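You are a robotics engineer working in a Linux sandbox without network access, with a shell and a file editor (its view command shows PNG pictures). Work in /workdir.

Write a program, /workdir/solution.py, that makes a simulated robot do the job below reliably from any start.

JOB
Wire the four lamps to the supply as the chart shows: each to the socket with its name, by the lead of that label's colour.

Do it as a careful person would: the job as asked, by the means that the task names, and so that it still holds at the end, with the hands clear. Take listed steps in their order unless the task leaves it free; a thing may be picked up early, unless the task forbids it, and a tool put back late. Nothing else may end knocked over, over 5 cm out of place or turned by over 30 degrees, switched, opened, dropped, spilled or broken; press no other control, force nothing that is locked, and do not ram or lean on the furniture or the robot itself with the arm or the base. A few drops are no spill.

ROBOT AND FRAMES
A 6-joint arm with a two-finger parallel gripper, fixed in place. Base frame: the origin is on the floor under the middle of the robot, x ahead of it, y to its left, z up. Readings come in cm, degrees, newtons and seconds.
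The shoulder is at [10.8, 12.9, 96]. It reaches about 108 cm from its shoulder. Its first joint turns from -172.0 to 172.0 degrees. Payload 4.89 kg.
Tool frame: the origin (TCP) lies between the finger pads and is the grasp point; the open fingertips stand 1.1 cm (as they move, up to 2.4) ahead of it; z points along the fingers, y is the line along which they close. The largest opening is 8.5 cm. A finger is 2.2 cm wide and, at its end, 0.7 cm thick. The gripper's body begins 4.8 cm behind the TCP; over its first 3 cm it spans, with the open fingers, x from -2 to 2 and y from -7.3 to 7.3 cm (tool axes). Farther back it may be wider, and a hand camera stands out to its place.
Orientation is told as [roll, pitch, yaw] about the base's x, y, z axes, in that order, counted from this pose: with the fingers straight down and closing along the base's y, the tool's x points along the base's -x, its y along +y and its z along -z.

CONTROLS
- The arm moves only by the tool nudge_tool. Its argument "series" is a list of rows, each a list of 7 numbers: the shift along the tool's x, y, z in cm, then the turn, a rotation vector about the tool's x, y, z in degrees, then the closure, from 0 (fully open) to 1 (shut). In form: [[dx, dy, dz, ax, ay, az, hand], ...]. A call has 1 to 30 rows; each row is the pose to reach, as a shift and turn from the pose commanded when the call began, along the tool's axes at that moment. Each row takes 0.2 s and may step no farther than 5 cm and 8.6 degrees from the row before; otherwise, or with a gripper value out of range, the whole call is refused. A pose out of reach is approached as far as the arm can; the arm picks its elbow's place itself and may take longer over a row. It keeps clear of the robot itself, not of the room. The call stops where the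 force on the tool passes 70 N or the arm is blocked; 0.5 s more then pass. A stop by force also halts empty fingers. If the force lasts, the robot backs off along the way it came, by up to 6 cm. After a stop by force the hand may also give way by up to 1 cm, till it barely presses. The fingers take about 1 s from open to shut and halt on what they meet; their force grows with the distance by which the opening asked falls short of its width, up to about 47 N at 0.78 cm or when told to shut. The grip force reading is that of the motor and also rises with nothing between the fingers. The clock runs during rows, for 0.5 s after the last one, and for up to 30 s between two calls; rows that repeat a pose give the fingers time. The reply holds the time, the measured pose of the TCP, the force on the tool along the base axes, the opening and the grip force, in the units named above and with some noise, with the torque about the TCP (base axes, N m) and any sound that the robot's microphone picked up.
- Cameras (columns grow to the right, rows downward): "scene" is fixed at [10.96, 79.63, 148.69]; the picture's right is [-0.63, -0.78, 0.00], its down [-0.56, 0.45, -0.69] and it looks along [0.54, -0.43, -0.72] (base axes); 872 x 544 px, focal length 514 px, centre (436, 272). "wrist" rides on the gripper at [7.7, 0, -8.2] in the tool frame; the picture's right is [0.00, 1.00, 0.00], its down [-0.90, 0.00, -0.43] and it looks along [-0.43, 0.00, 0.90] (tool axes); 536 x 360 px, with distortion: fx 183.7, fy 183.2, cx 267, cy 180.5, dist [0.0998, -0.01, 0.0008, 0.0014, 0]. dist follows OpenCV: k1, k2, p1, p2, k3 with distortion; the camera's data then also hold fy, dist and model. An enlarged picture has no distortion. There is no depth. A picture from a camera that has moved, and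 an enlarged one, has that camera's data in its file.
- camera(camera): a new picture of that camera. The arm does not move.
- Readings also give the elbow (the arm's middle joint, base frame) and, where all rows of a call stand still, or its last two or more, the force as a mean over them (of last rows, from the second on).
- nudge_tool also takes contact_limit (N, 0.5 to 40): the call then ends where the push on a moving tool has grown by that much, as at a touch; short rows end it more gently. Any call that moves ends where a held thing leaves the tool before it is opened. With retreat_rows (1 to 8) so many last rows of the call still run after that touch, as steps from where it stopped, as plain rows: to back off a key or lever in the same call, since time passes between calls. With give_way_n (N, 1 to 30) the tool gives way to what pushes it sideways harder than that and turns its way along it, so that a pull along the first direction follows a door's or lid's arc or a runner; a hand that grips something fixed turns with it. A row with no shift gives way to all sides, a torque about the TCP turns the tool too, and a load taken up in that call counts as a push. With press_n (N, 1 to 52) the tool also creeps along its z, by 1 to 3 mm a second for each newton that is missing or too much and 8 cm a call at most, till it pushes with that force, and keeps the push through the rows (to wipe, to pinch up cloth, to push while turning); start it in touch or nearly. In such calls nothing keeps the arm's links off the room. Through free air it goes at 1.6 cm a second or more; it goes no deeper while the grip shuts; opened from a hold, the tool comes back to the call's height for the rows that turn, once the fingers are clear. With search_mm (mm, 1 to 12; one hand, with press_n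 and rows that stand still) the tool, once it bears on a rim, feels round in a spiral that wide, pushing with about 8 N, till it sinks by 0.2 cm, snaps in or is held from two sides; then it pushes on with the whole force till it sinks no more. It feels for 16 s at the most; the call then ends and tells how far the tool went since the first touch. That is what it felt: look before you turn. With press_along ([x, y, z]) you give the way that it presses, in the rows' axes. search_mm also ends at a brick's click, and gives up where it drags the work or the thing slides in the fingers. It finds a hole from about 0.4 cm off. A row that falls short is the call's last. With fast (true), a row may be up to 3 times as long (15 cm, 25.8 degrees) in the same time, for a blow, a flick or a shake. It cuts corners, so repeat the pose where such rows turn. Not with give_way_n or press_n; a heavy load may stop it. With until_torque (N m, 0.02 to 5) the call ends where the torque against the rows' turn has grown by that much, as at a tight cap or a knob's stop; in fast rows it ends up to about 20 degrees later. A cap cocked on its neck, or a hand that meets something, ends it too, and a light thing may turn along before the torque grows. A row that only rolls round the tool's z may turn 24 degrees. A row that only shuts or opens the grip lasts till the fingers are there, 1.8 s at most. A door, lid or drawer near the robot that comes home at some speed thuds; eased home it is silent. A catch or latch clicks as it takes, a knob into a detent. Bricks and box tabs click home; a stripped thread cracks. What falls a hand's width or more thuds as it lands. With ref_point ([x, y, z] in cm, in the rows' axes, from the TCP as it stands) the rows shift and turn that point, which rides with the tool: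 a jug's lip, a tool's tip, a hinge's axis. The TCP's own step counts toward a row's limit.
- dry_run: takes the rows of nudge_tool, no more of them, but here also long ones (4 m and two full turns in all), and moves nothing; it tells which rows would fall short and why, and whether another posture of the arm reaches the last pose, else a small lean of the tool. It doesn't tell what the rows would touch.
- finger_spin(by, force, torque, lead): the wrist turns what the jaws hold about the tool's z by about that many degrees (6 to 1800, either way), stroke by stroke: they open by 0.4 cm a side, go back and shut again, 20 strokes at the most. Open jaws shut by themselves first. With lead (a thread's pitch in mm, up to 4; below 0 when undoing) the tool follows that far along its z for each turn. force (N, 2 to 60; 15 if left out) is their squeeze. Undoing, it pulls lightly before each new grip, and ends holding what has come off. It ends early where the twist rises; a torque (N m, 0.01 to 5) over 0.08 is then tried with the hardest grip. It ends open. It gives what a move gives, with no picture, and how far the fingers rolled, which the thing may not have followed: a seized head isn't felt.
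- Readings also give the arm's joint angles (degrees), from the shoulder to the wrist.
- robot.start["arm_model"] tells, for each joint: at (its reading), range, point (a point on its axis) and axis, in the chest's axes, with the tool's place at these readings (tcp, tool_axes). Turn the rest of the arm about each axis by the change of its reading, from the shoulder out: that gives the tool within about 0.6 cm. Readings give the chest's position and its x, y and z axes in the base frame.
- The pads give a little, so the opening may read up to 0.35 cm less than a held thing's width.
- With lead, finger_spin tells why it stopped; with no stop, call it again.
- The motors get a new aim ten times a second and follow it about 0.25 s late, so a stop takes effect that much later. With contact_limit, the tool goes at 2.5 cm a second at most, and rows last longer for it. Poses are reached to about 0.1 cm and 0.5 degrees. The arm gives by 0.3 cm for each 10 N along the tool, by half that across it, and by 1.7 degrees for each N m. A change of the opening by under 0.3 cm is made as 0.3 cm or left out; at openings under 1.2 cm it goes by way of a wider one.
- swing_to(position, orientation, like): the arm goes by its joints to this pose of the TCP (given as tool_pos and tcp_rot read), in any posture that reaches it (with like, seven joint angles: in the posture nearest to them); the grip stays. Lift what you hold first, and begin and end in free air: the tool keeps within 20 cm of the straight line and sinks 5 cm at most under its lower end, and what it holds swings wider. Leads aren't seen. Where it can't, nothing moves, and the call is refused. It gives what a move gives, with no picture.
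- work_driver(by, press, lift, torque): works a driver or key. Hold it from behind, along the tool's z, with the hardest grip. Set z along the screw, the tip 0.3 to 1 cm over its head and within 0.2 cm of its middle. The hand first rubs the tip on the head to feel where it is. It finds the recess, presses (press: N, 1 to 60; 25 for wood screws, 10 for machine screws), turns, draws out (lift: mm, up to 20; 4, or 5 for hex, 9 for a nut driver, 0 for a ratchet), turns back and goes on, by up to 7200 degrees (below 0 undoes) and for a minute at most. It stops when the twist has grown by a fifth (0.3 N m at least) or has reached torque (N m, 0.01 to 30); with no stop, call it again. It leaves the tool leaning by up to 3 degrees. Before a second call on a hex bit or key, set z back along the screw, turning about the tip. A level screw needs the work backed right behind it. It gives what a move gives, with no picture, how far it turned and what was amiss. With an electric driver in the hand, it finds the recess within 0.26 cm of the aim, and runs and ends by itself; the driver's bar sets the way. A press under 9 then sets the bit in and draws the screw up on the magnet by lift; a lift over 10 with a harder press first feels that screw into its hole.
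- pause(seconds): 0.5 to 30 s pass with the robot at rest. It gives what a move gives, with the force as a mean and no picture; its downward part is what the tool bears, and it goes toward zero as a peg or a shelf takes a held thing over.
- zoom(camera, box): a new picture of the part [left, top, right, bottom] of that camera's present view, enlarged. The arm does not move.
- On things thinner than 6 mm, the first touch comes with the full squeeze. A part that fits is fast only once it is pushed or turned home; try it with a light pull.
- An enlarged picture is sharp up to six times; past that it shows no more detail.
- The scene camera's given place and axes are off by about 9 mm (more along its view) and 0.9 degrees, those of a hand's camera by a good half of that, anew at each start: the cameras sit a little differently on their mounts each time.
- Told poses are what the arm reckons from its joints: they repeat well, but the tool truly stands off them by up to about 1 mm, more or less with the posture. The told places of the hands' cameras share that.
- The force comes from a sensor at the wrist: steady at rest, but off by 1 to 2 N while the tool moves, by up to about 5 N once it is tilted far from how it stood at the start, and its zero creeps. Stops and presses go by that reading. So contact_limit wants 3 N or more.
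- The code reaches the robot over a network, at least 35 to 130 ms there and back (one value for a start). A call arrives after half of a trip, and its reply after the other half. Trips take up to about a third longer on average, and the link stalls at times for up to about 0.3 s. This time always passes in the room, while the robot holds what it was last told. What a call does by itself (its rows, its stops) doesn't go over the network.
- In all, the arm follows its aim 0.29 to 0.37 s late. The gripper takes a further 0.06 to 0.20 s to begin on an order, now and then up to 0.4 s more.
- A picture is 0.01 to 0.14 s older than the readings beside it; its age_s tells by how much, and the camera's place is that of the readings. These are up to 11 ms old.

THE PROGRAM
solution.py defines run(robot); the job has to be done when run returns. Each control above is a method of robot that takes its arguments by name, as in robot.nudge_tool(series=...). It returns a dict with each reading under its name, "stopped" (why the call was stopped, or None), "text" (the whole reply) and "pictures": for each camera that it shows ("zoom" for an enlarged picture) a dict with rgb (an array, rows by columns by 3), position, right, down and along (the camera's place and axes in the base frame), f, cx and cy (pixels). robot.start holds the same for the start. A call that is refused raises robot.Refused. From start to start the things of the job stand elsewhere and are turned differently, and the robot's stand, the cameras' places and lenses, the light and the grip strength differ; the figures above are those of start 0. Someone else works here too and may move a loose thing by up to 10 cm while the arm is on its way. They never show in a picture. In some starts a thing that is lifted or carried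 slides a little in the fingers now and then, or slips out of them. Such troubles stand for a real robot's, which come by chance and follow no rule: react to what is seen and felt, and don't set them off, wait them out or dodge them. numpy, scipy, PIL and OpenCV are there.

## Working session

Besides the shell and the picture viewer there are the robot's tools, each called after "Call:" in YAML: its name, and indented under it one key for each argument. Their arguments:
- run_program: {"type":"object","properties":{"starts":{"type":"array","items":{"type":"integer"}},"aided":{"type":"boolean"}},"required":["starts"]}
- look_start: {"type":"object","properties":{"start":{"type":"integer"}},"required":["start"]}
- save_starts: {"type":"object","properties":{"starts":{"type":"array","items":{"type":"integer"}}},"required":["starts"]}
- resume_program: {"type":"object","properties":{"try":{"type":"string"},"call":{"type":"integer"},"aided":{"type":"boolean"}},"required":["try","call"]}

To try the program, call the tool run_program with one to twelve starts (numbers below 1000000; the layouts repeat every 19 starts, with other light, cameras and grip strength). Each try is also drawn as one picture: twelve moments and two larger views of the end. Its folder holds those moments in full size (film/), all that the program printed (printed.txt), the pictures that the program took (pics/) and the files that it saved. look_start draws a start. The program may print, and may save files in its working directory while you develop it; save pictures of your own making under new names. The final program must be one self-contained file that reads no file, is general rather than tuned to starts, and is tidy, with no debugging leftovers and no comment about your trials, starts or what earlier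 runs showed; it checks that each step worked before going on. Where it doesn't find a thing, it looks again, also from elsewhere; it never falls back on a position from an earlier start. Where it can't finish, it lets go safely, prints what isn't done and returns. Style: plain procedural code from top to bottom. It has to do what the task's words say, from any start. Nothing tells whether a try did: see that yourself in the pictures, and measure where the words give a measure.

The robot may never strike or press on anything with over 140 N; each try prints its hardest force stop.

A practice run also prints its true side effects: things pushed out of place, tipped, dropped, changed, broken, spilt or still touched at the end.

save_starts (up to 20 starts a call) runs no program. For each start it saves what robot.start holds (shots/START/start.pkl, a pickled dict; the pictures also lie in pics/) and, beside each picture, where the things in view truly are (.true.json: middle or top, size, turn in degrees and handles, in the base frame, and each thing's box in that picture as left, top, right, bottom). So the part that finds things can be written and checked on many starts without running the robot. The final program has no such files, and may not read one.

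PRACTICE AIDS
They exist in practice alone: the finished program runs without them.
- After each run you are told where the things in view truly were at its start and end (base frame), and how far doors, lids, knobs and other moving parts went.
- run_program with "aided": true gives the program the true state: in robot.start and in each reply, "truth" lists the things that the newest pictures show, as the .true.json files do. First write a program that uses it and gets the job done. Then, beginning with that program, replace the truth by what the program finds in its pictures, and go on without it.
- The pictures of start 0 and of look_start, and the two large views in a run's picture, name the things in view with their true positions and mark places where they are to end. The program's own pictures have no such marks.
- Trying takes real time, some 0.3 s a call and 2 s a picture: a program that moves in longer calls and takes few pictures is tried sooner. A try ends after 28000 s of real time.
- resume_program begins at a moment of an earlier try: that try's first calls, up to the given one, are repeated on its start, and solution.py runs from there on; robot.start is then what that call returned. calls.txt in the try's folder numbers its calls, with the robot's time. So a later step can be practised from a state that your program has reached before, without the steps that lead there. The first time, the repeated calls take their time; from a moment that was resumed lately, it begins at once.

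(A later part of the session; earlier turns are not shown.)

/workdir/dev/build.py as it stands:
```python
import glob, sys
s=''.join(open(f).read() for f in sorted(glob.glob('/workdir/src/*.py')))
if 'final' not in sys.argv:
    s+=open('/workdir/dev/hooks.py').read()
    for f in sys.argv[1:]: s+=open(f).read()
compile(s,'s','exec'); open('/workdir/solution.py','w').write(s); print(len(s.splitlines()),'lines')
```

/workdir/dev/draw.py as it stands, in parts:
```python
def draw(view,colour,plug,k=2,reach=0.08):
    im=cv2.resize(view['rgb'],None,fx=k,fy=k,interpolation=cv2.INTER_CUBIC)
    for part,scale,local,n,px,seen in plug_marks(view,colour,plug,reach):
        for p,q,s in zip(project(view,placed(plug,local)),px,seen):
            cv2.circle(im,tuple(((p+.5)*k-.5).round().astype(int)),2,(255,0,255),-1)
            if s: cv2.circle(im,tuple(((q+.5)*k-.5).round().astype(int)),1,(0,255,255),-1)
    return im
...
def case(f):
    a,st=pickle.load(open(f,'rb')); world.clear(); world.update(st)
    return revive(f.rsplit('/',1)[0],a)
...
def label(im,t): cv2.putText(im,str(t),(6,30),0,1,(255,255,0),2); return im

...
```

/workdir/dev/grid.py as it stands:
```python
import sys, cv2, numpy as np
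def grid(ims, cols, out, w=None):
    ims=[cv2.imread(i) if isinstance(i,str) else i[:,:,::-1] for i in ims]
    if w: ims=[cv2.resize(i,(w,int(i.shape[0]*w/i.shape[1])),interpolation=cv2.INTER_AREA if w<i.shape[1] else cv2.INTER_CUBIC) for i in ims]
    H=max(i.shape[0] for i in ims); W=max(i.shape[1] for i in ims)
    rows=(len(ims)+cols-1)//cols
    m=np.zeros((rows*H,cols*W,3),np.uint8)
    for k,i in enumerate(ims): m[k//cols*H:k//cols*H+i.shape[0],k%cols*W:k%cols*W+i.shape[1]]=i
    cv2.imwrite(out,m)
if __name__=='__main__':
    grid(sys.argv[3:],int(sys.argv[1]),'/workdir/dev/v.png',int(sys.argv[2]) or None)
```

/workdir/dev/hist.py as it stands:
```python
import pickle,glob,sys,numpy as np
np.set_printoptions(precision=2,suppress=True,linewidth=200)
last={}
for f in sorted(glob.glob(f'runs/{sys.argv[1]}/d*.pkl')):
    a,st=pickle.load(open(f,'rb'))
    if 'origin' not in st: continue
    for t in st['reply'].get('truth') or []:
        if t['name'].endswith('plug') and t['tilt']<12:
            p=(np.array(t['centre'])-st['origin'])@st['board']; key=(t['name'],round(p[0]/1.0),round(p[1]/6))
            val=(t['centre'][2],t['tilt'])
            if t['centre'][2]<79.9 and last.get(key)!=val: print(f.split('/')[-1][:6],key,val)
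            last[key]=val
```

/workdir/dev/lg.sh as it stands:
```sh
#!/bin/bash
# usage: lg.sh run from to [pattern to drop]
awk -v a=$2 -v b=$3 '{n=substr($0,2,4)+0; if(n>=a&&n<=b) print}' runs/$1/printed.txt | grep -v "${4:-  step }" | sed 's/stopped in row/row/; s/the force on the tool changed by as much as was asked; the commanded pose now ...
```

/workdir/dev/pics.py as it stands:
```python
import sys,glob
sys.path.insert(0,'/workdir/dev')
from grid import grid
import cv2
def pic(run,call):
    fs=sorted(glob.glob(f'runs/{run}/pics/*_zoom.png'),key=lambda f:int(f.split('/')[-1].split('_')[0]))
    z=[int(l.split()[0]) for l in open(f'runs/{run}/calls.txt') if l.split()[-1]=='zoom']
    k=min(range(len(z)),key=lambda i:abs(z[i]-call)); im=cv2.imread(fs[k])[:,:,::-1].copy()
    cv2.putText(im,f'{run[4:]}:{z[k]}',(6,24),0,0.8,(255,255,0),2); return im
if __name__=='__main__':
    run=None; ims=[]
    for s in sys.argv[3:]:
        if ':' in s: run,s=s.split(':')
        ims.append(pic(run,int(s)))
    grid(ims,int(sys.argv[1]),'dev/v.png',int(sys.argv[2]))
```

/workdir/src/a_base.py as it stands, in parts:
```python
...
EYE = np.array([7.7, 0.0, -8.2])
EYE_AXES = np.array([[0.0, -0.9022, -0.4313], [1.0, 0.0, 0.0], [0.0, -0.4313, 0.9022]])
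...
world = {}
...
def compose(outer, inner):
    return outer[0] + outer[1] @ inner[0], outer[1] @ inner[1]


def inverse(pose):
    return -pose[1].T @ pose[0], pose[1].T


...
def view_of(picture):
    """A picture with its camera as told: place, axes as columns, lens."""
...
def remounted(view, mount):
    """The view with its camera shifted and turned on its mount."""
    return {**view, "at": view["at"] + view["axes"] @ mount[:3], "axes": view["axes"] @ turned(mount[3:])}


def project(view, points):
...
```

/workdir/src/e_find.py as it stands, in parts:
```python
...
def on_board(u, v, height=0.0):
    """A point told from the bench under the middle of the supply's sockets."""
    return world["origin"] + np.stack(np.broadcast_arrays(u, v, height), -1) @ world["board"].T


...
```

```bash
cd /workdir && dev/lg.sh 027_start17 370 440 "xxxx" | tail -90; python3 dev/hist.py 027_start17; sed -n 395,430p runs/027_start17/calls.txt
```

```text
[ 372  733.5] survey -> [[-30.9, 1.1]] 
[ 378  741.5] plug_in -> [-30.8    1.14   0.66] head -78 down -0 roll 0 | err [ 0.   -0.03  0.04] tilt 90 (2.1s)
[ 378  741.5] draw_apart -> None 
[ 378  741.5] choose_grasp -> fit True cost 0.0 w 1.8 open 3.4 held [-0.54 -0.    2.22] a 60.0 yaw 0.0 gap 0.30 
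[ 380  749.2]     fit 380 moved [ 0.05 -0.03 -0.01] 0.2deg [1. 1. 1.]  | err [ 0.05 -0.06  0.03] tilt 90
[ 382  752.2]     fit 382 moved [ 0.01 -0.01 -0.02] 0.1deg [0.96 1.   1.  ]  | err [ 0.07 -0.07  0.01] tilt 90
[ 383  754.1] take -> True width 1.8 
[ 385  755.5] pose_in_hand -> [-0.55  0.03  2.19] a 60.4 yaw -0.1 gap 0.28 borne 5.0 est tilt 89.6 | err [ 0.1  -0.04  0.09] tilt 90 
[ 387  789.9] bring_over -> True at [12.1  10.81  9.78] 
[ 389  791.6] pose_in_hand -> [-0.57  0.04  2.22] a 59.6 yaw -0.1 gap 0.27 borne 4.9 est tilt 0.8 | err [ 0.   -0.03  0.03] tilt 1 
[ 391  794.2]       step [0. 0. 0.] at [13.62 10.9   7.61] F [-1.04 -1.3   0.51] 1.8
[ 392  795.5]       step [ 0.   0.  -0.4] at [13.6  10.87  7.26] F [-1.21 -1.37  1.57] 1.8
[ 393  796.9]       step [ 0.    0.   -0.13] at [13.6  10.85  7.26] F [-1.55 -1.62  4.79] 1.8
[ 394  796.9] pose_in_hand -> [-0.6   0.03  2.25] a 60.0 yaw 0.1 gap 0.29 borne 4.9 est tilt 0.7 | err [-0.   -0.07  0.04] tilt 0 
[ 394  796.9] socket_seen -> None 
[ 395  798.1]       step [0.   0.   0.71] at [13.6  10.83  7.78] F [-1.28 -0.99 -0.1 ] 1.8
[ 395  798.1] take_aim -> [-0.6   0.03  2.25] a 60.0 yaw 0.1 gap 0.29 tip [0.55 0.04 4.24] 
[ 396  799.7] line_up -> err [0.02 0.01 0.07] 0.2 
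[ 397  800.8]       step [0. 0. 0.] at [12.04 10.85  7.77] F [-0.42 -1.08 -0.07] 1.8
[ 398  802.1]       step [ 0.    0.   -0.67] at [12.05 10.87  7.23] F [-0.91 -1.53  2.46] 1.8
[ 399  803.4]       step [-0.01 -0.01 -0.3 ] at [12.03 10.85  7.08] F [-1.14 -2.3   6.43] 1.8
[ 400  804.7]       step [-0.01 -0.01 -0.3 ] at [12.02 10.84  6.89] F [-1.17 -2.52  9.23] 1.8
[ 401  806.1]       step [-0.01 -0.02 -0.3 ] at [11.99 10.84  6.83] F [-0.08 -3.2  13.5 ] 1.8
[ 402  807.4]       step [ 0.   -0.03 -0.3 ] at [12.01 10.83  6.73] F [-0.91 -4.08 17.71] 1.8
[ 403  807.4]   ! nudge_tool None snap F [-2.6, -3.0, 18.5] w 1.8 at [11.99 10.84  6.31]
[ 403  808.7]       step [-0.01 -0.04 -0.45] at [12.03 10.82  6.32] F [ 0.24 -3.93 18.96] 1.8
[ 404  810.0]       step [ 0.   0.  -0.3] at [12.04 10.8   6.31] F [ 0.07 -4.98 25.06] 1.8
[ 405  811.3]       step [ 0.   0.  -0.3] at [12.05 10.8   6.31] F [-0.43 -5.9  31.4 ] 1.8
[ 406  812.5]       step [0.01 0.01 1.43] at [12.04 10.85  6.33] F [ 1.34 -0.36  2.3 ] 1.8
[ 406  812.5] press -> True -0.00 
[ 412  835.2] come_clear -> at [ 15.96 -10.14  30.06] 
[ 412  835.2] connect -> ======= lamp blue True (5.0s)
[ 414  836.9]     fit 414 moved [ 0.06 -0.02  0.19] 1.4deg [0.81 0.   0.25]  | err [-0.02  0.08  0.07] tilt 4
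[ 415  836.9]     fit 415 moved [-0.01 -0.01  0.08] 0.7deg [0.96 0.   1.  ]  | err [-0.04 -0.01  0.16] tilt 0
[ 416  836.9]     fit 416 moved [-0.03  0.01  0.07] 0.9deg [0.92 0.   1.  ]  | err [-0.05 -0.04  0.15] tilt 1
[ 417  836.9]     fit 417 moved [-0.   -0.    0.08] 0.4deg [0.85 0.67 0.75]  | err [-0.04 -0.09  0.16] tilt 0
[ 418  836.9]     fit 418 moved [-0.03  0.02  0.02] 0.3deg [1. 0. 1.]  | err [ 0.04 -0.01  0.09] tilt 0
[ 419  836.9]     fit 419 moved [-0.02  0.03  0.05] 0.6deg [1. 0. 1.]  | err [-0.03  0.01  0.13] tilt 1
[ 420  836.9]     fit 420 moved [0.03 0.   0.19] 1.3deg [1. 0. 1.]  | err [ 0.05 -0.13  0.27] tilt 2
[ 421  836.9]     fit 421 moved [ 0.01 -0.01  0.14] 0.3deg [1. 0. 1.]  | err [ 0.02 -0.06  0.22] tilt 1
[ 421  836.9] inspect -> open [] (1.9s)
d0054_ ('red plug', 6, 2) (79.7, 0)
d0081_ ('red plug', 4, 2) (78.7, 1)
d0111_ ('green plug', -6, 2) (79.7, 0)
d0139_ ('green plug', -4, 2) (78.7, 0)
d0177_ ('red plug', -9, 0) (79.5, 1)
d0234_ ('green plug', 9, 0) (79.5, 0)
d0276_ ('yellow plug', -3, 0) (79.5, 0)
d0292_ ('yellow plug', -14, 2) (79.7, 0)
d0321_ ('red plug', -9, 0) (79.5, 2)
d0321_ ('yellow plug', -12, 2) (78.7, 0)
d0378_ ('blue plug', 3, 0) (79.5, 0)
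d0378_ ('yellow plug', -3, 0) (79.5, 1)
d0394_ ('blue plug', 14, 2) (79.7, 0)
d0414_ ('blue plug', 12, 2) (78.9, 4)
d0414_ ('green plug', 9, 0) (79.5, 1)
395 798.1 s nudge_tool
396 799.7 s nudge_tool
397 800.8 s nudge_tool
398 802.1 s nudge_tool
399 803.4 s nudge_tool
400 804.7 s nudge_tool
401 806.1 s nudge_tool
402 807.4 s nudge_tool
403 808.7 s nudge_tool
404 810.0 s nudge_tool
405 811.3 s nudge_tool
406 812.5 s nudge_tool
407 813.8 s nudge_tool
408 817.1 s nudge_tool
409 817.2 s zoom
410 826.1 s nudge_tool
411 828.6 s nudge_tool
412 835.2 s nudge_tool
413 836.9 s nudge_tool
414 837.0 s zoom
415 837.3 s zoom
416 837.7 s zoom
417 838.0 s zoom
418 838.3 s zoom
419 838.6 s zoom
420 838.9 s zoom
421 839.2 s zoom
```

```bash
cd /workdir && python3 dev/pics.py 2 700 027_start17:389 394 409 414 && ls runs/027_start17/film runs/027_start17/*.png
```

```text
runs/027_start17/film.png

runs/027_start17/film:
00_0s.png
01_31s.png
02_62s.png
03_114s.png
04_148s.png
05_205s.png
06_260s.png
07_334s.png
08_416s.png
09_566s.png
10_700s.png
11_839s.png
```

View /workdir/dev/v.png

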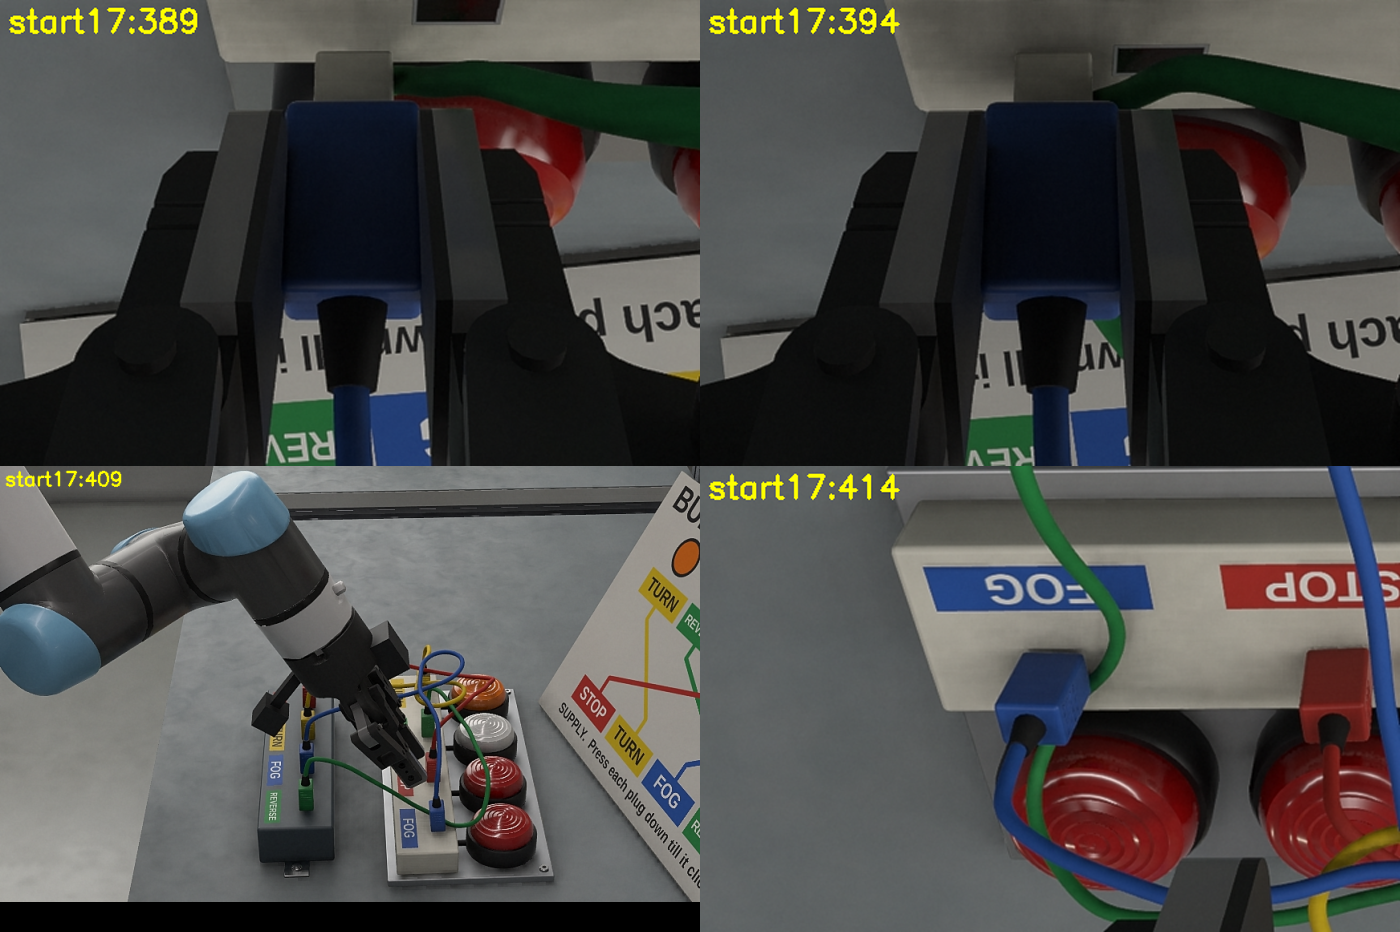

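```bash
cd /workdir && python3 dev/build.py final && cp -r src dev/src_bak4
```

```text
1528 lines
```

Call:
run_program:
  starts: [100,101,102,103]

```text
start 100: the program ran to its end; ended at 808 s after 415 calls; force stops 0; side effects: none; picture: runs/030_start100/film.png
truly, at the start (base frame, cm): blue test lead middle [44.7, 73.7, 74.4]; blue plug middle [31.9, 73.7, 74.7], turned -80.0 degrees; blue plug middle [32.8, 69.0, 74.7], turned -80.0 degrees; red test lead middle [49.9, 73.1, 74.3]; red plug middle [38.8, 66.7, 74.8], turned -48.0 degrees; red plug middle [41.9, 62.9, 74.7], turned -53.0 degrees; green test lead middle [83.4, 39.8, 74.5]; green plug middle [71.6, 34.3, 74.7], turned -53.0 degrees; green plug middle [74.3, 30.9, 74.8], turned -59.0 degrees; yellow test lead middle [82.5, 34.3, 74.5]; yellow plug middle [78.9, 22.3, 74.7], turned -6.0 degrees; yellow plug middle [83.7, 21.2, 74.7], turned -6.0 degrees
truly, at the end (base frame, cm): blue test lead middle [57.8, 49.5, 84.8]; blue plug middle [71.4, 47.4, 78.7], turned -45.0 degrees; blue plug middle [56.2, 44.9, 79.5], turned -44.0 degrees; red test lead middle [55.8, 58.7, 84.2]; red plug middle [47.8, 53.4, 79.5], turned -45.0 degrees; red plug middle [65.7, 53.1, 78.7], turned -43.0 degrees; green test lead middle [61.4, 47.4, 83.4]; green plug middle [60.1, 58.7, 78.7], turned -47.0 degrees; green plug middle [60.4, 40.7, 79.5], turned -44.0 degrees; yellow test lead middle [57.7, 52.4, 84.4]; yellow plug middle [52.0, 49.2, 79.5], turned -44.0 degrees; yellow plug middle [54.4, 64.3, 78.7], turned -46.0 degrees

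start 101: the program ran to its end; ended at 865 s after 428 calls; force stops 0; side effects: none; picture: runs/030_start101/film.png
truly, at the start (base frame, cm): blue test lead middle [35.8, 83.5, 74.3]; blue plug middle [25.4, 76.0, 74.7], turned -44.0 degrees; blue plug middle [28.8, 72.7, 74.7], turned -44.0 degrees; red test lead middle [54.2, 81.7, 74.3]; red plug middle [43.0, 75.4, 74.7], turned -50.0 degrees; red plug middle [46.1, 71.7, 74.7], turned -50.0 degrees; green test lead middle [75.1, 38.5, 74.3]; green plug middle [63.7, 32.6, 74.7], turned -52.0 degrees; green plug middle [66.6, 28.8, 74.7], turned -52.0 degrees; yellow test lead middle [83.7, 29.0, 74.3]; yellow plug middle [72.6, 22.5, 74.7], turned -49.0 degrees; yellow plug middle [75.8, 18.9, 74.7], turned -49.0 degrees
truly, at the end (base frame, cm): blue test lead middle [59.6, 56.0, 85.2]; blue plug middle [67.9, 50.9, 78.7], turned -45.0 degrees; blue plug middle [52.7, 48.4, 79.5], turned -46.0 degrees; red test lead middle [53.5, 63.7, 84.2]; red plug middle [62.2, 56.6, 78.7], turned -43.0 degrees; red plug middle [44.2, 56.9, 79.5], turned 134.0 degrees; green test lead middle [64.3, 54.5, 83.5]; green plug middle [56.6, 62.2, 78.7], turned -46.0 degrees; green plug middle [57.0, 44.2, 79.5], turned -44.0 degrees; yellow test lead middle [56.2, 59.4, 84.4]; yellow plug middle [48.5, 52.7, 79.5], turned -45.0 degrees; yellow plug middle [50.9, 67.9, 78.7], turned -45.0 degrees

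start 102: the program ran to its end; ended at 1291 s after 692 calls; force stops 1, the hardest at 70 N; side effects: none; picture: runs/030_start102/film.png
truly, at the start (base frame, cm): blue test lead middle [31.8, 66.4, 74.3]; blue plug middle [25.9, 55.0, 74.7], turned -16.0 degrees; blue plug middle [30.6, 53.6, 74.7], turned -16.0 degrees; red test lead middle [50.0, 63.3, 74.3]; red plug middle [40.1, 55.9, 74.7], turned -32.0 degrees; red plug middle [44.1, 53.4, 74.7], turned -32.0 degrees; green test lead middle [67.4, 18.3, 74.3]; green plug middle [59.0, 8.1, 74.7], turned -11.0 degrees; green plug middle [63.7, 7.2, 74.7], turned -11.0 degrees; yellow test lead middle [90.6, 13.1, 74.3]; yellow plug middle [78.9, 8.0, 74.7], turned -56.0 degrees; yellow plug middle [81.6, 4.0, 74.7], turned -56.0 degrees
truly, at the end (base frame, cm): blue test lead middle [59.9, 34.8, 85.2]; blue plug middle [67.9, 29.7, 78.7], turned -46.0 degrees; blue plug middle [52.7, 27.2, 79.5], turned -45.0 degrees; red test lead middle [55.6, 42.3, 80.7]; red plug middle [44.2, 35.8, 79.5], turned -46.0 degrees; red plug middle [62.2, 35.4, 78.7], turned -43.0 degrees; green test lead middle [63.0, 29.5, 82.4]; green plug middle [56.6, 41.0, 78.7], turned -46.0 degrees; green plug middle [56.9, 22.9, 79.5], turned -45.0 degrees; yellow test lead middle [54.8, 38.9, 84.5]; yellow plug middle [48.4, 31.5, 79.5], turned -45.0 degrees; yellow plug middle [50.8, 46.8, 79.0], turned 135.0 degrees

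start 103: the program ran to its end; ended at 881 s after 444 calls; force stops 0; side effects: none; picture: runs/030_start103/film.png
truly, at the start (base frame, cm): blue test lead middle [33.8, 73.9, 74.3]; blue plug middle [25.7, 63.9, 74.7], turned -28.0 degrees; blue plug middle [29.9, 61.6, 74.7], turned -28.0 degrees; red test lead middle [47.6, 75.7, 74.3]; red plug middle [38.6, 69.0, 74.7], turned -67.0 degrees; red plug middle [40.4, 64.6, 74.7], turned -67.0 degrees; green test lead middle [62.5, 37.8, 74.3]; green plug middle [50.1, 33.1, 74.7], turned -45.0 degrees; green plug middle [53.5, 29.7, 74.7], turned -45.0 degrees; yellow test lead middle [73.3, 31.9, 74.3]; yellow plug middle [63.5, 23.7, 74.7], turned -39.0 degrees; yellow plug middle [67.2, 20.6, 74.7], turned -39.0 degrees
truly, at the end (base frame, cm): blue test lead middle [59.7, 55.9, 85.5]; blue plug middle [67.8, 50.9, 78.7], turned -45.0 degrees; blue plug middle [52.7, 48.4, 79.5], turned -46.0 degrees; red test lead middle [50.2, 63.9, 82.0]; red plug middle [44.2, 56.9, 79.5], turned -46.0 degrees; red plug middle [62.2, 56.6, 78.7], turned -44.0 degrees; green test lead middle [62.8, 50.8, 81.8]; green plug middle [56.6, 62.2, 78.7], turned -45.0 degrees; green plug middle [56.8, 44.2, 79.5], turned -45.0 degrees; yellow test lead middle [56.1, 59.5, 84.3]; yellow plug middle [48.5, 52.7, 79.5], turned -45.0 degrees; yellow plug middle [50.9, 67.9, 78.7], turned -46.0 degrees
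```

View /workdir/runs/030_start102/film.png

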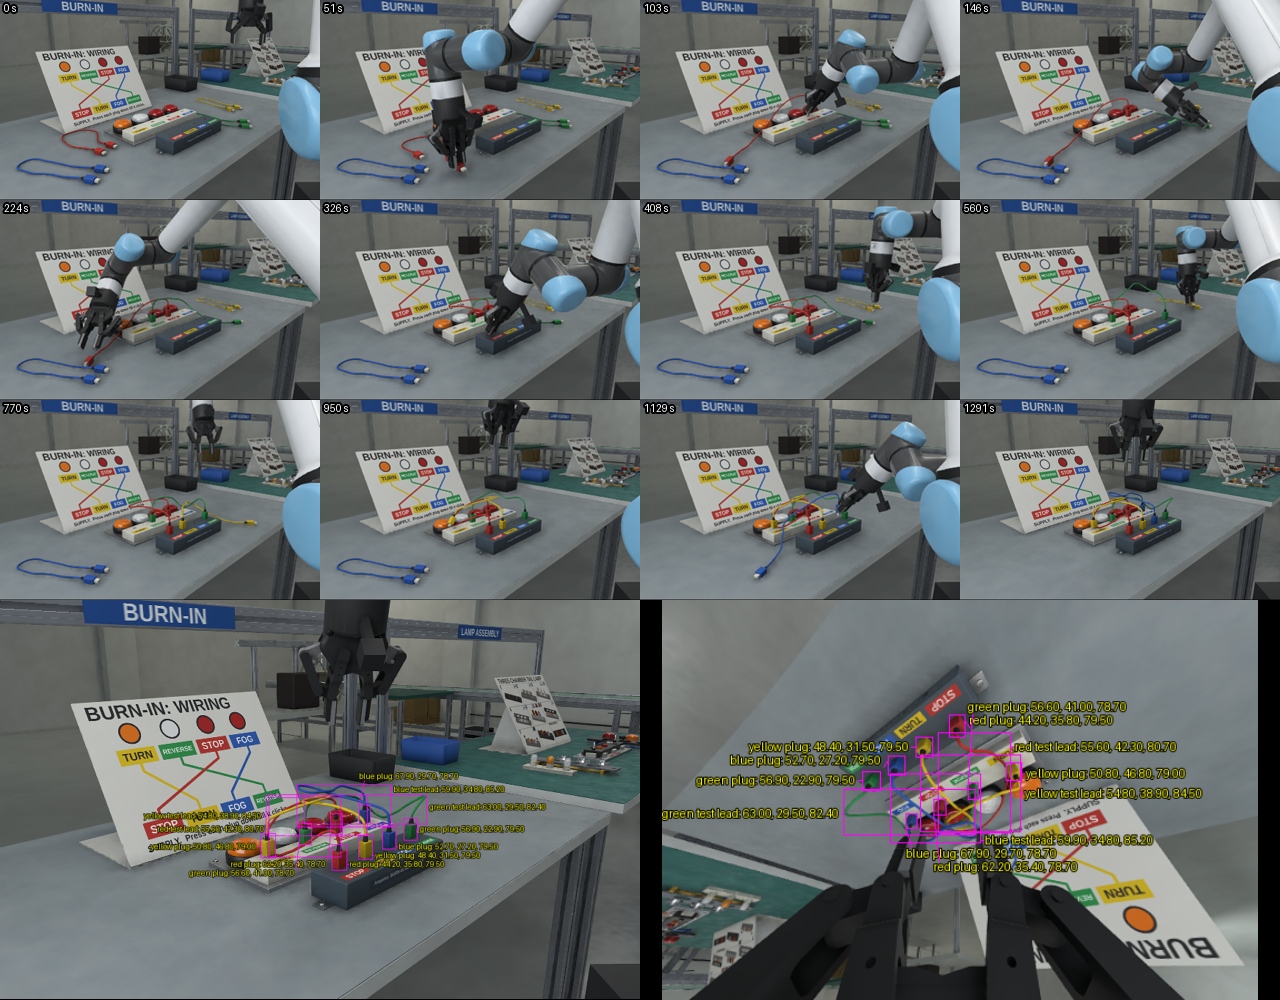

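```bash
cd /workdir; ls runs/030_start102; cat runs/030_start102/printed.txt | head; ls runs/030_start102/pics | wc -l; awk '{printf "%s:%s%s ", $1, $2, substr($4,1,1)}' runs/030_start102/calls.txt | grep -o '[0-9]*:[0-9.]*z' | tr '\n' ' '
```

```text
calls.txt
film
film.png
pics
printed.txt
solution.py
370
1:0.1z 3:3.0z 5:5.0z 7:8.4z 9:11.9z 11:15.4z 13:19.0z 15:23.7z 16:24.0z 18:26.3z 20:28.3z 22:30.6z 24:35.1z 26:38.1z 34:59.7z 36:62.2z 38:66.2z 40:68.9z 43:72.2z 46:93.5z 50:97.5z 70:131.8z 71:132.0z 73:134.4z 75:137.7z 77:143.2z 79:146.1z 82:149.4z 85:169.4z 90:174.6z 111:210.6z 112:210.9z 114:213.2z 116:215.8z 118:218.1z 120:224.1z 122:227.0z 125:230.2z 130:249.1z 131:249.3z 133:251.2z 135:254.3z 137:259.3z 139:262.3z 147:281.1z 149:284.2z 151:289.7z 153:292.6z 156:295.9z 159:310.6z 164:315.8z 182:349.3z 183:349.5z 185:352.0z 187:354.5z 189:356.8z 191:362.4z 193:365.1z 201:384.4z 203:386.7z 205:388.8z 207:395.6z 209:398.3z 212:401.5z 217:416.3z 218:416.5z 220:418.9z 222:421.4z 224:423.8z 226:429.9z 228:432.8z 231:436.1z 234:450.0z 238:454.9z 247:466.2z 251:471.4z 261:484.3z 266:489.6z 276:502.8z 280:506.8z 298:541.7z 299:542.0z 301:545.1z 303:547.2z 305:549.3z 307:553.8z 309:556.5z 317:576.8z 319:579.1z 321:581.4z 323:586.2z 325:589.0z 328:592.2z 331:614.4z 336:619.7z 357:658.9z 358:659.1z 360:661.6z 362:663.7z 364:666.0z 366:672.2z 368:675.0z 376:699.1z 378:701.4z 380:703.7z 382:710.4z 384:713.2z 387:716.4z 392:730.7z 393:731.0z 395:733.4z 397:736.6z 399:741.6z 401:744.4z 409:764.6z 411:767.1z 413:769.6z 415:775.5z 417:778.4z 420:781.7z 424:814.6z 428:818.5z 438:830.5z 443:835.9z 454:849.8z 459:855.0z 489:892.6z 496:901.9z 520:945.2z 521:945.5z 523:947.9z 525:950.0z 527:952.1z 529:956.6z 530:956.8z 532:959.3z 534:961.4z 536:963.7z 538:966.4z 540:968.7z 542:970.8z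 544:972.9z 546:975.2z 548:977.5z 550:983.4z 552:986.4z 556:994.3z 558:996.7z 560:999.3z 562:1004.4z 564:1007.3z 568:1011.8z 572:1038.2z 576:1042.2z 597:1087.5z 598:1087.7z 600:1090.3z 602:1092.9z 604:1095.2z 606:1099.9z 608:1102.9z 611:1106.2z 615:1132.0z 620:1138.4z 639:1175.8z 640:1176.0z 642:1178.3z 644:1181.7z 646:1187.3z 648:1190.2z 651:1193.5z 655:1227.9z 659:1231.8z 681:1283.1z 682:1283.5z 683:1283.9z 684:1284.3z 685:1284.6z 686:1284.9z 687:1285.2z 688:1285.5z 690:1287.9z 692:1291.0z 
```

```bash
cd /workdir && python3 dev/pics.py 3 520 030_start102:424 428 438 443 454 459 489 496 685 690 692 688; ls runs/030_start102/pics | tail -5
```

```text
743_zoom.png
745_zoom.json
745_zoom.png
747_zoom.json
747_zoom.png
```

View /workdir/dev/v.png

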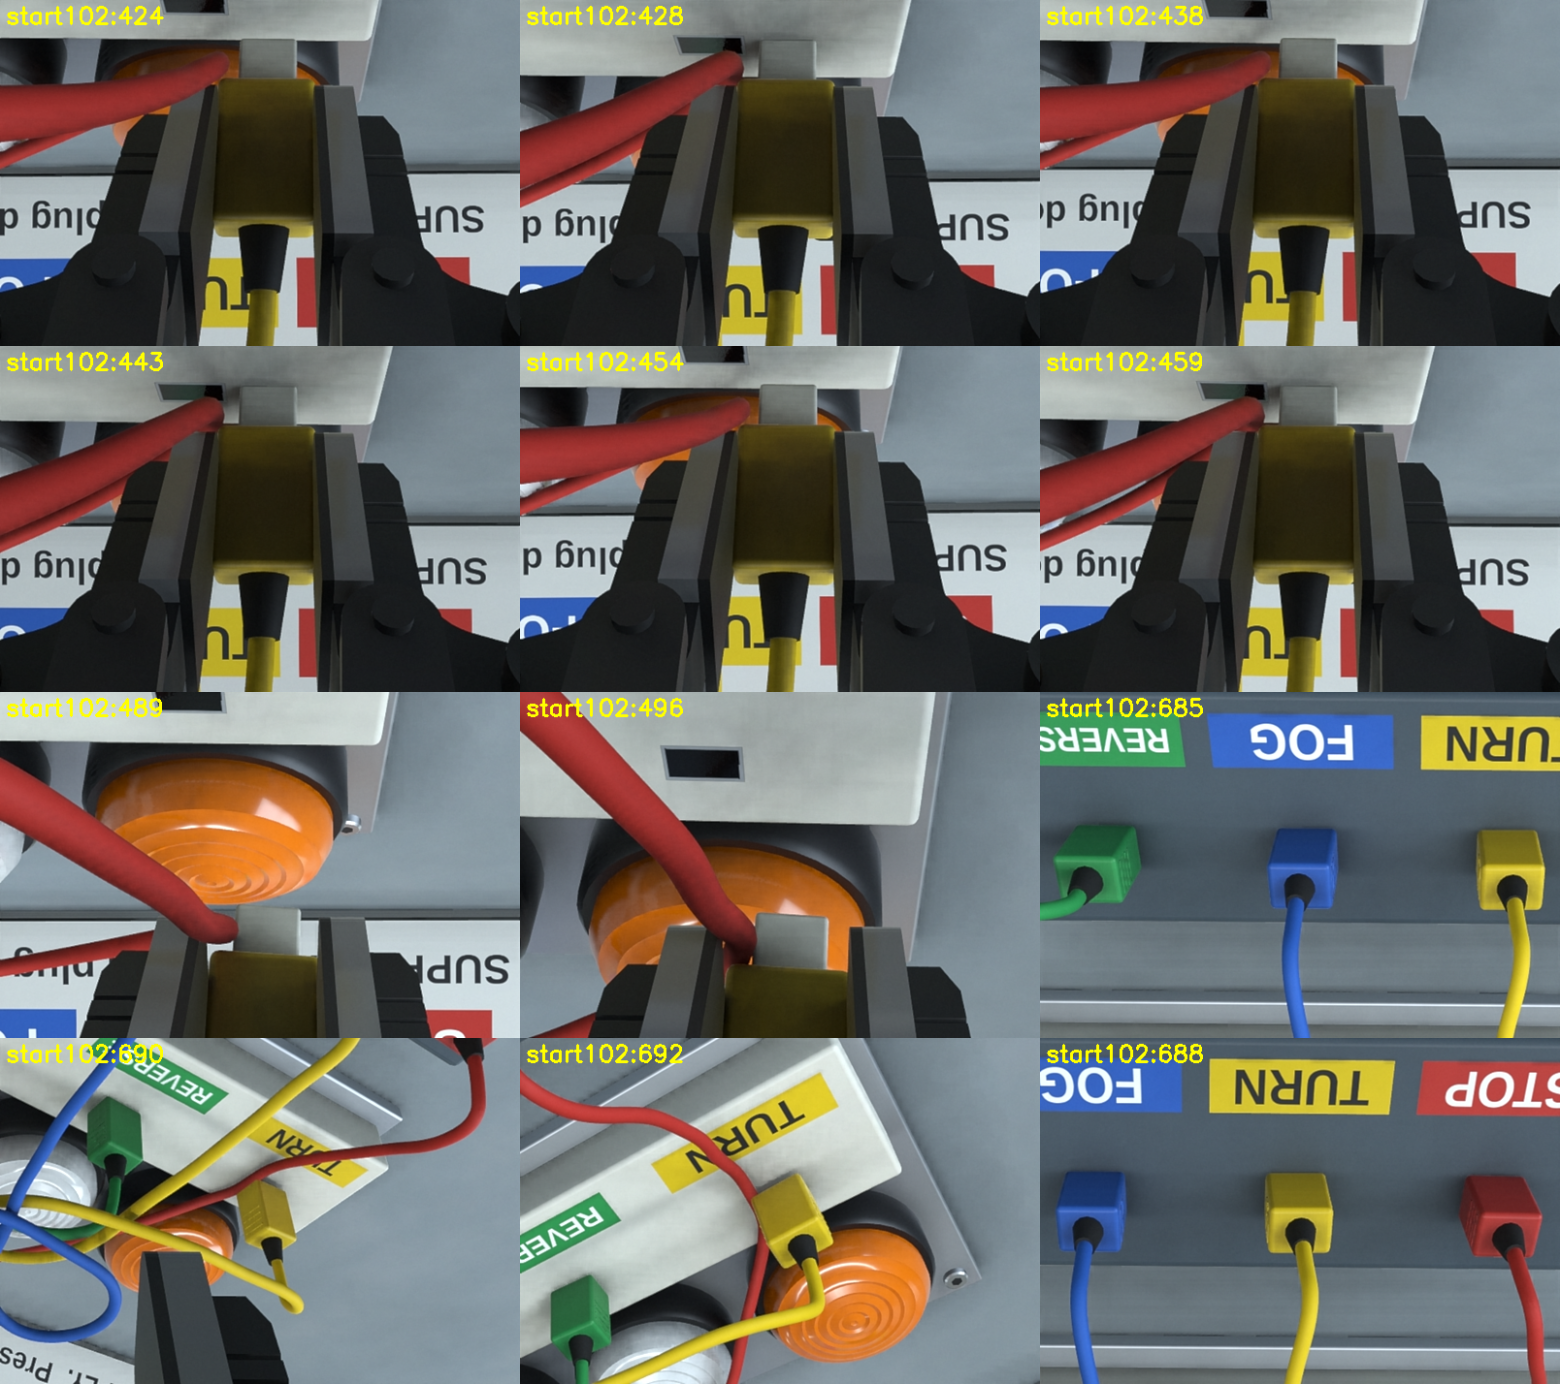

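```bash
cd /workdir && cat dev/load.py dev/draw.py dev/grid.py | head -80; for r in runs/02[0379]_start*; do echo -n "$(basename $r) "; grep "connect =======" $r/printed.txt | grep "lamp yellow\|lamp blue" | awk '{printf "%s%s ", $1,$2}'; echo; done
```

```text
import glob, pickle, json, sys, time
sys.path.insert(0,'/workdir/dev')
from grid import grid
exec(compile(''.join(open(f).read() for f in sorted(glob.glob('/workdir/src/*.py'))),'sol','exec'))
np.set_printoptions(precision=2,suppress=True,linewidth=200)
def draw(view,colour,plug,k=2,reach=0.08):
    im=cv2.resize(view['rgb'],None,fx=k,fy=k,interpolation=cv2.INTER_CUBIC)
    for part,scale,local,n,px,seen in plug_marks(view,colour,plug,reach):
        for p,q,s in zip(project(view,placed(plug,local)),px,seen):
            cv2.circle(im,tuple(((p+.5)*k-.5).round().astype(int)),2,(255,0,255),-1)
            if s: cv2.circle(im,tuple(((q+.5)*k-.5).round().astype(int)),1,(0,255,255),-1)
    return im
def tell(plug):
    n=plug[1][:,2]; return f"{plug[0].round(2)} az {azimuth(n):.1f} down {-np.degrees(np.arcsin(n[2])):.1f} roll {np.degrees(np.arctan2(abs(plug[1][2,0]),abs(plug[1][2,1]))):.1f}"
_IDX={}
def revive(run,a):
    if isinstance(a,dict) and 'id' in a and 'axes' in a:
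        if run not in _IDX: _IDX[run]=[(f,json.load(open(f))) for f in sorted(glob.glob(f"{run}/pics/*_zoom.json"))]
        at=compose(a['tool'],(EYE,EYE_AXES))[0] if 'tool' in a else a['at']
        f=min(_IDX[run],key=lambda e:np.linalg.norm(at-e[1]['position'])+abs(e[1]['f']-a['f'][0])+abs(e[1]['cx']-a['c'][0])+abs(e[1]['cy']-a['c'][1]))[0][:-4]+'png'
        return {**a,'rgb':cv2.imread(f)[:,:,::-1].copy(),'maps':{}}
    if isinstance(a,(list,tuple)): return type(a)(revive(run,b) for b in a)
    return a
def case(f):
    a,st=pickle.load(open(f,'rb')); world.clear(); world.update(st)
    return revive(f.rsplit('/',1)[0],a)
def _uv(p): return ((p - world['origin']) @ world['board']).round(2)
def _plug(p):
    n = p[1][:, 2] @ world['board']
    return f"{_uv(p[0])} head {(azimuth(n) + 270) % 360 - 180:.0f} down {-np.degrees(np.arcsin(n[2])):.0f} roll {np.degrees(np.arctan2(abs(p[1][2, 0]), abs(p[1][2, 1]))):.0f}"
def _held(h):
    n = h[1][:, 2]; a = np.degrees(np.arctan2(n[2], n[0]))
    gap = BODY[2] - max((np.array([s * PAD, 0, TIP]) - h[0]) @ n for s in (1, -1))
    return f"{h[0].round(3)} a {a:.1f} yaw {np.degrees(np.arcsin(n[1])):.1f} gap {gap:.2f}"
def label(im,t): cv2.putText(im,str(t),(6,30),0,1,(255,255,0),2); return im

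def draw_held(view,colour,held,k=2):
    im=cv2.resize(view['rgb'],None,fx=k,fy=k,interpolation=cv2.INTER_CUBIC)
    plug=compose(view['tool'],held); scale=view["f"][0] / np.linalg.norm(plug[0] - view["at"]); out={}
    E=held_edges(held,colour)
    for name,(local,n,px) in held_marks(view,colour,held,E,0.06).items():
        r=E[name][2]*scale; pr=project(view,placed(plug,local))
        out[name]=round(float(np.median(np.sum((px-pr)*n,-1))),3) if len(local) else None
        for p,q in zip(pr+n*scale*r,px+n*scale*r):
            cv2.circle(im,tuple(((p+.5)*k-.5).round().astype(int)),3,(255,0,255),-1)
            cv2.circle(im,tuple(((q+.5)*k-.5).round().astype(int)),1,(0,255,255),-1)
    return im,out
import sys, cv2, numpy as np
def grid(ims, cols, out, w=None):
    ims=[cv2.imread(i) if isinstance(i,str) else i[:,:,::-1] for i in ims]
    if w: ims=[cv2.resize(i,(w,int(i.shape[0]*w/i.shape[1])),interpolation=cv2.INTER_AREA if w<i.shape[1] else cv2.INTER_CUBIC) for i in ims]
    H=max(i.shape[0] for i in ims); W=max(i.shape[1] for i in ims)
    rows=(len(ims)+cols-1)//cols
    m=np.zeros((rows*H,cols*W,3),np.uint8)
    for k,i in enumerate(ims): m[k//cols*H:k//cols*H+i.shape[0],k%cols*W:k%cols*W+i.shape[1]]=i
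    cv2.imwrite(out,m)
if __name__=='__main__':
    grid(sys.argv[3:],int(sys.argv[1]),'/workdir/dev/v.png',int(sys.argv[2]) or None)
020_start0 [259 [355 
020_start2 [339 [450 
020_start8 [295 [374 
020_start9 [317 [484 
023_start1 [267 [385 
023_start10 [258 [568 [712 [940 
023_start11 [276 [393 
023_start12 [268 [366 
023_start3 [231 [331 
023_start5 [338 [553 
027_start13 [325 [414 
027_start14 [312 [421 
027_start15 [261 [383 
027_start16 [708 [797 
027_start17 [267 [369 
027_start18 [283 [381 
029_start42 [285 [390 
029_start43 [257 [341 
029_start44 [265 [368 
029_start45 [267 [369 
029_start48 [281 [424 
029_start54 [289 [378 
```

```bash
cd /workdir && cat > dev/loops.py <<'E'
exec(open('/workdir/dev/load.py').read()); exec(open('/workdir/dev/draw.py').read())
import re
def zooms(run):
    fs=sorted(glob.glob(f'{run}/pics/*_zoom.png'),key=lambda f:int(f.split('/')[-1].split('_')[0]))
    z=[int(l.split()[0]) for l in open(f'{run}/calls.txt') if l.split()[-1]=='zoom']
    return dict(zip(z,fs))
def vload(f,mount=True):
    j=json.load(open(f[:-3]+'json')); j['rgb']=cv2.imread(f)[:,:,::-1].copy(); v=view_of(j)
    v['tool']=compose((v['at'],v['axes']),inverse((EYE,EYE_AXES)))
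    return remounted(v,world['mount']) if mount else v
if __name__=='__main__':
    ims=[]
    for run in sorted(glob.glob('runs/02[0379]_start*')):
        lines=open(run+'/printed.txt').read().splitlines()
        c=[int(l[1:5]) for l in lines if 'connect ======= lamp '+sys.argv[1] in l][0]
        s=[int(l[1:5]) for l in lines if 'survey ->' in l and int(l[1:5])>c][0]
        case(sorted(glob.glob(run+'/d*_connect.pkl'))[0]); Z=zooms(run)
        k=s-1 if sys.argv[1]=='yellow' else s
        v=vload(Z[k]); sg=-1 if sys.argv[1]=='yellow' else 1
        u,vv=np.meshgrid(np.arange(-2,22,0.08)*sg,np.arange(26,-4,-0.08))
        px=project(v,on_board(u,vv,5.5)).astype(np.float32)
        im=cv2.remap(v['rgb'],px,None,cv2.INTER_LINEAR)
        cv2.circle(im,(int(14/0.08),int((26-12.55)/0.08)),4,(255,0,255),-1)
        ims.append(label(im,run[14:]))
    grid(ims,6,'dev/v.png')
E
python3 dev/loops.py yellow
```

```text
(no output)
```

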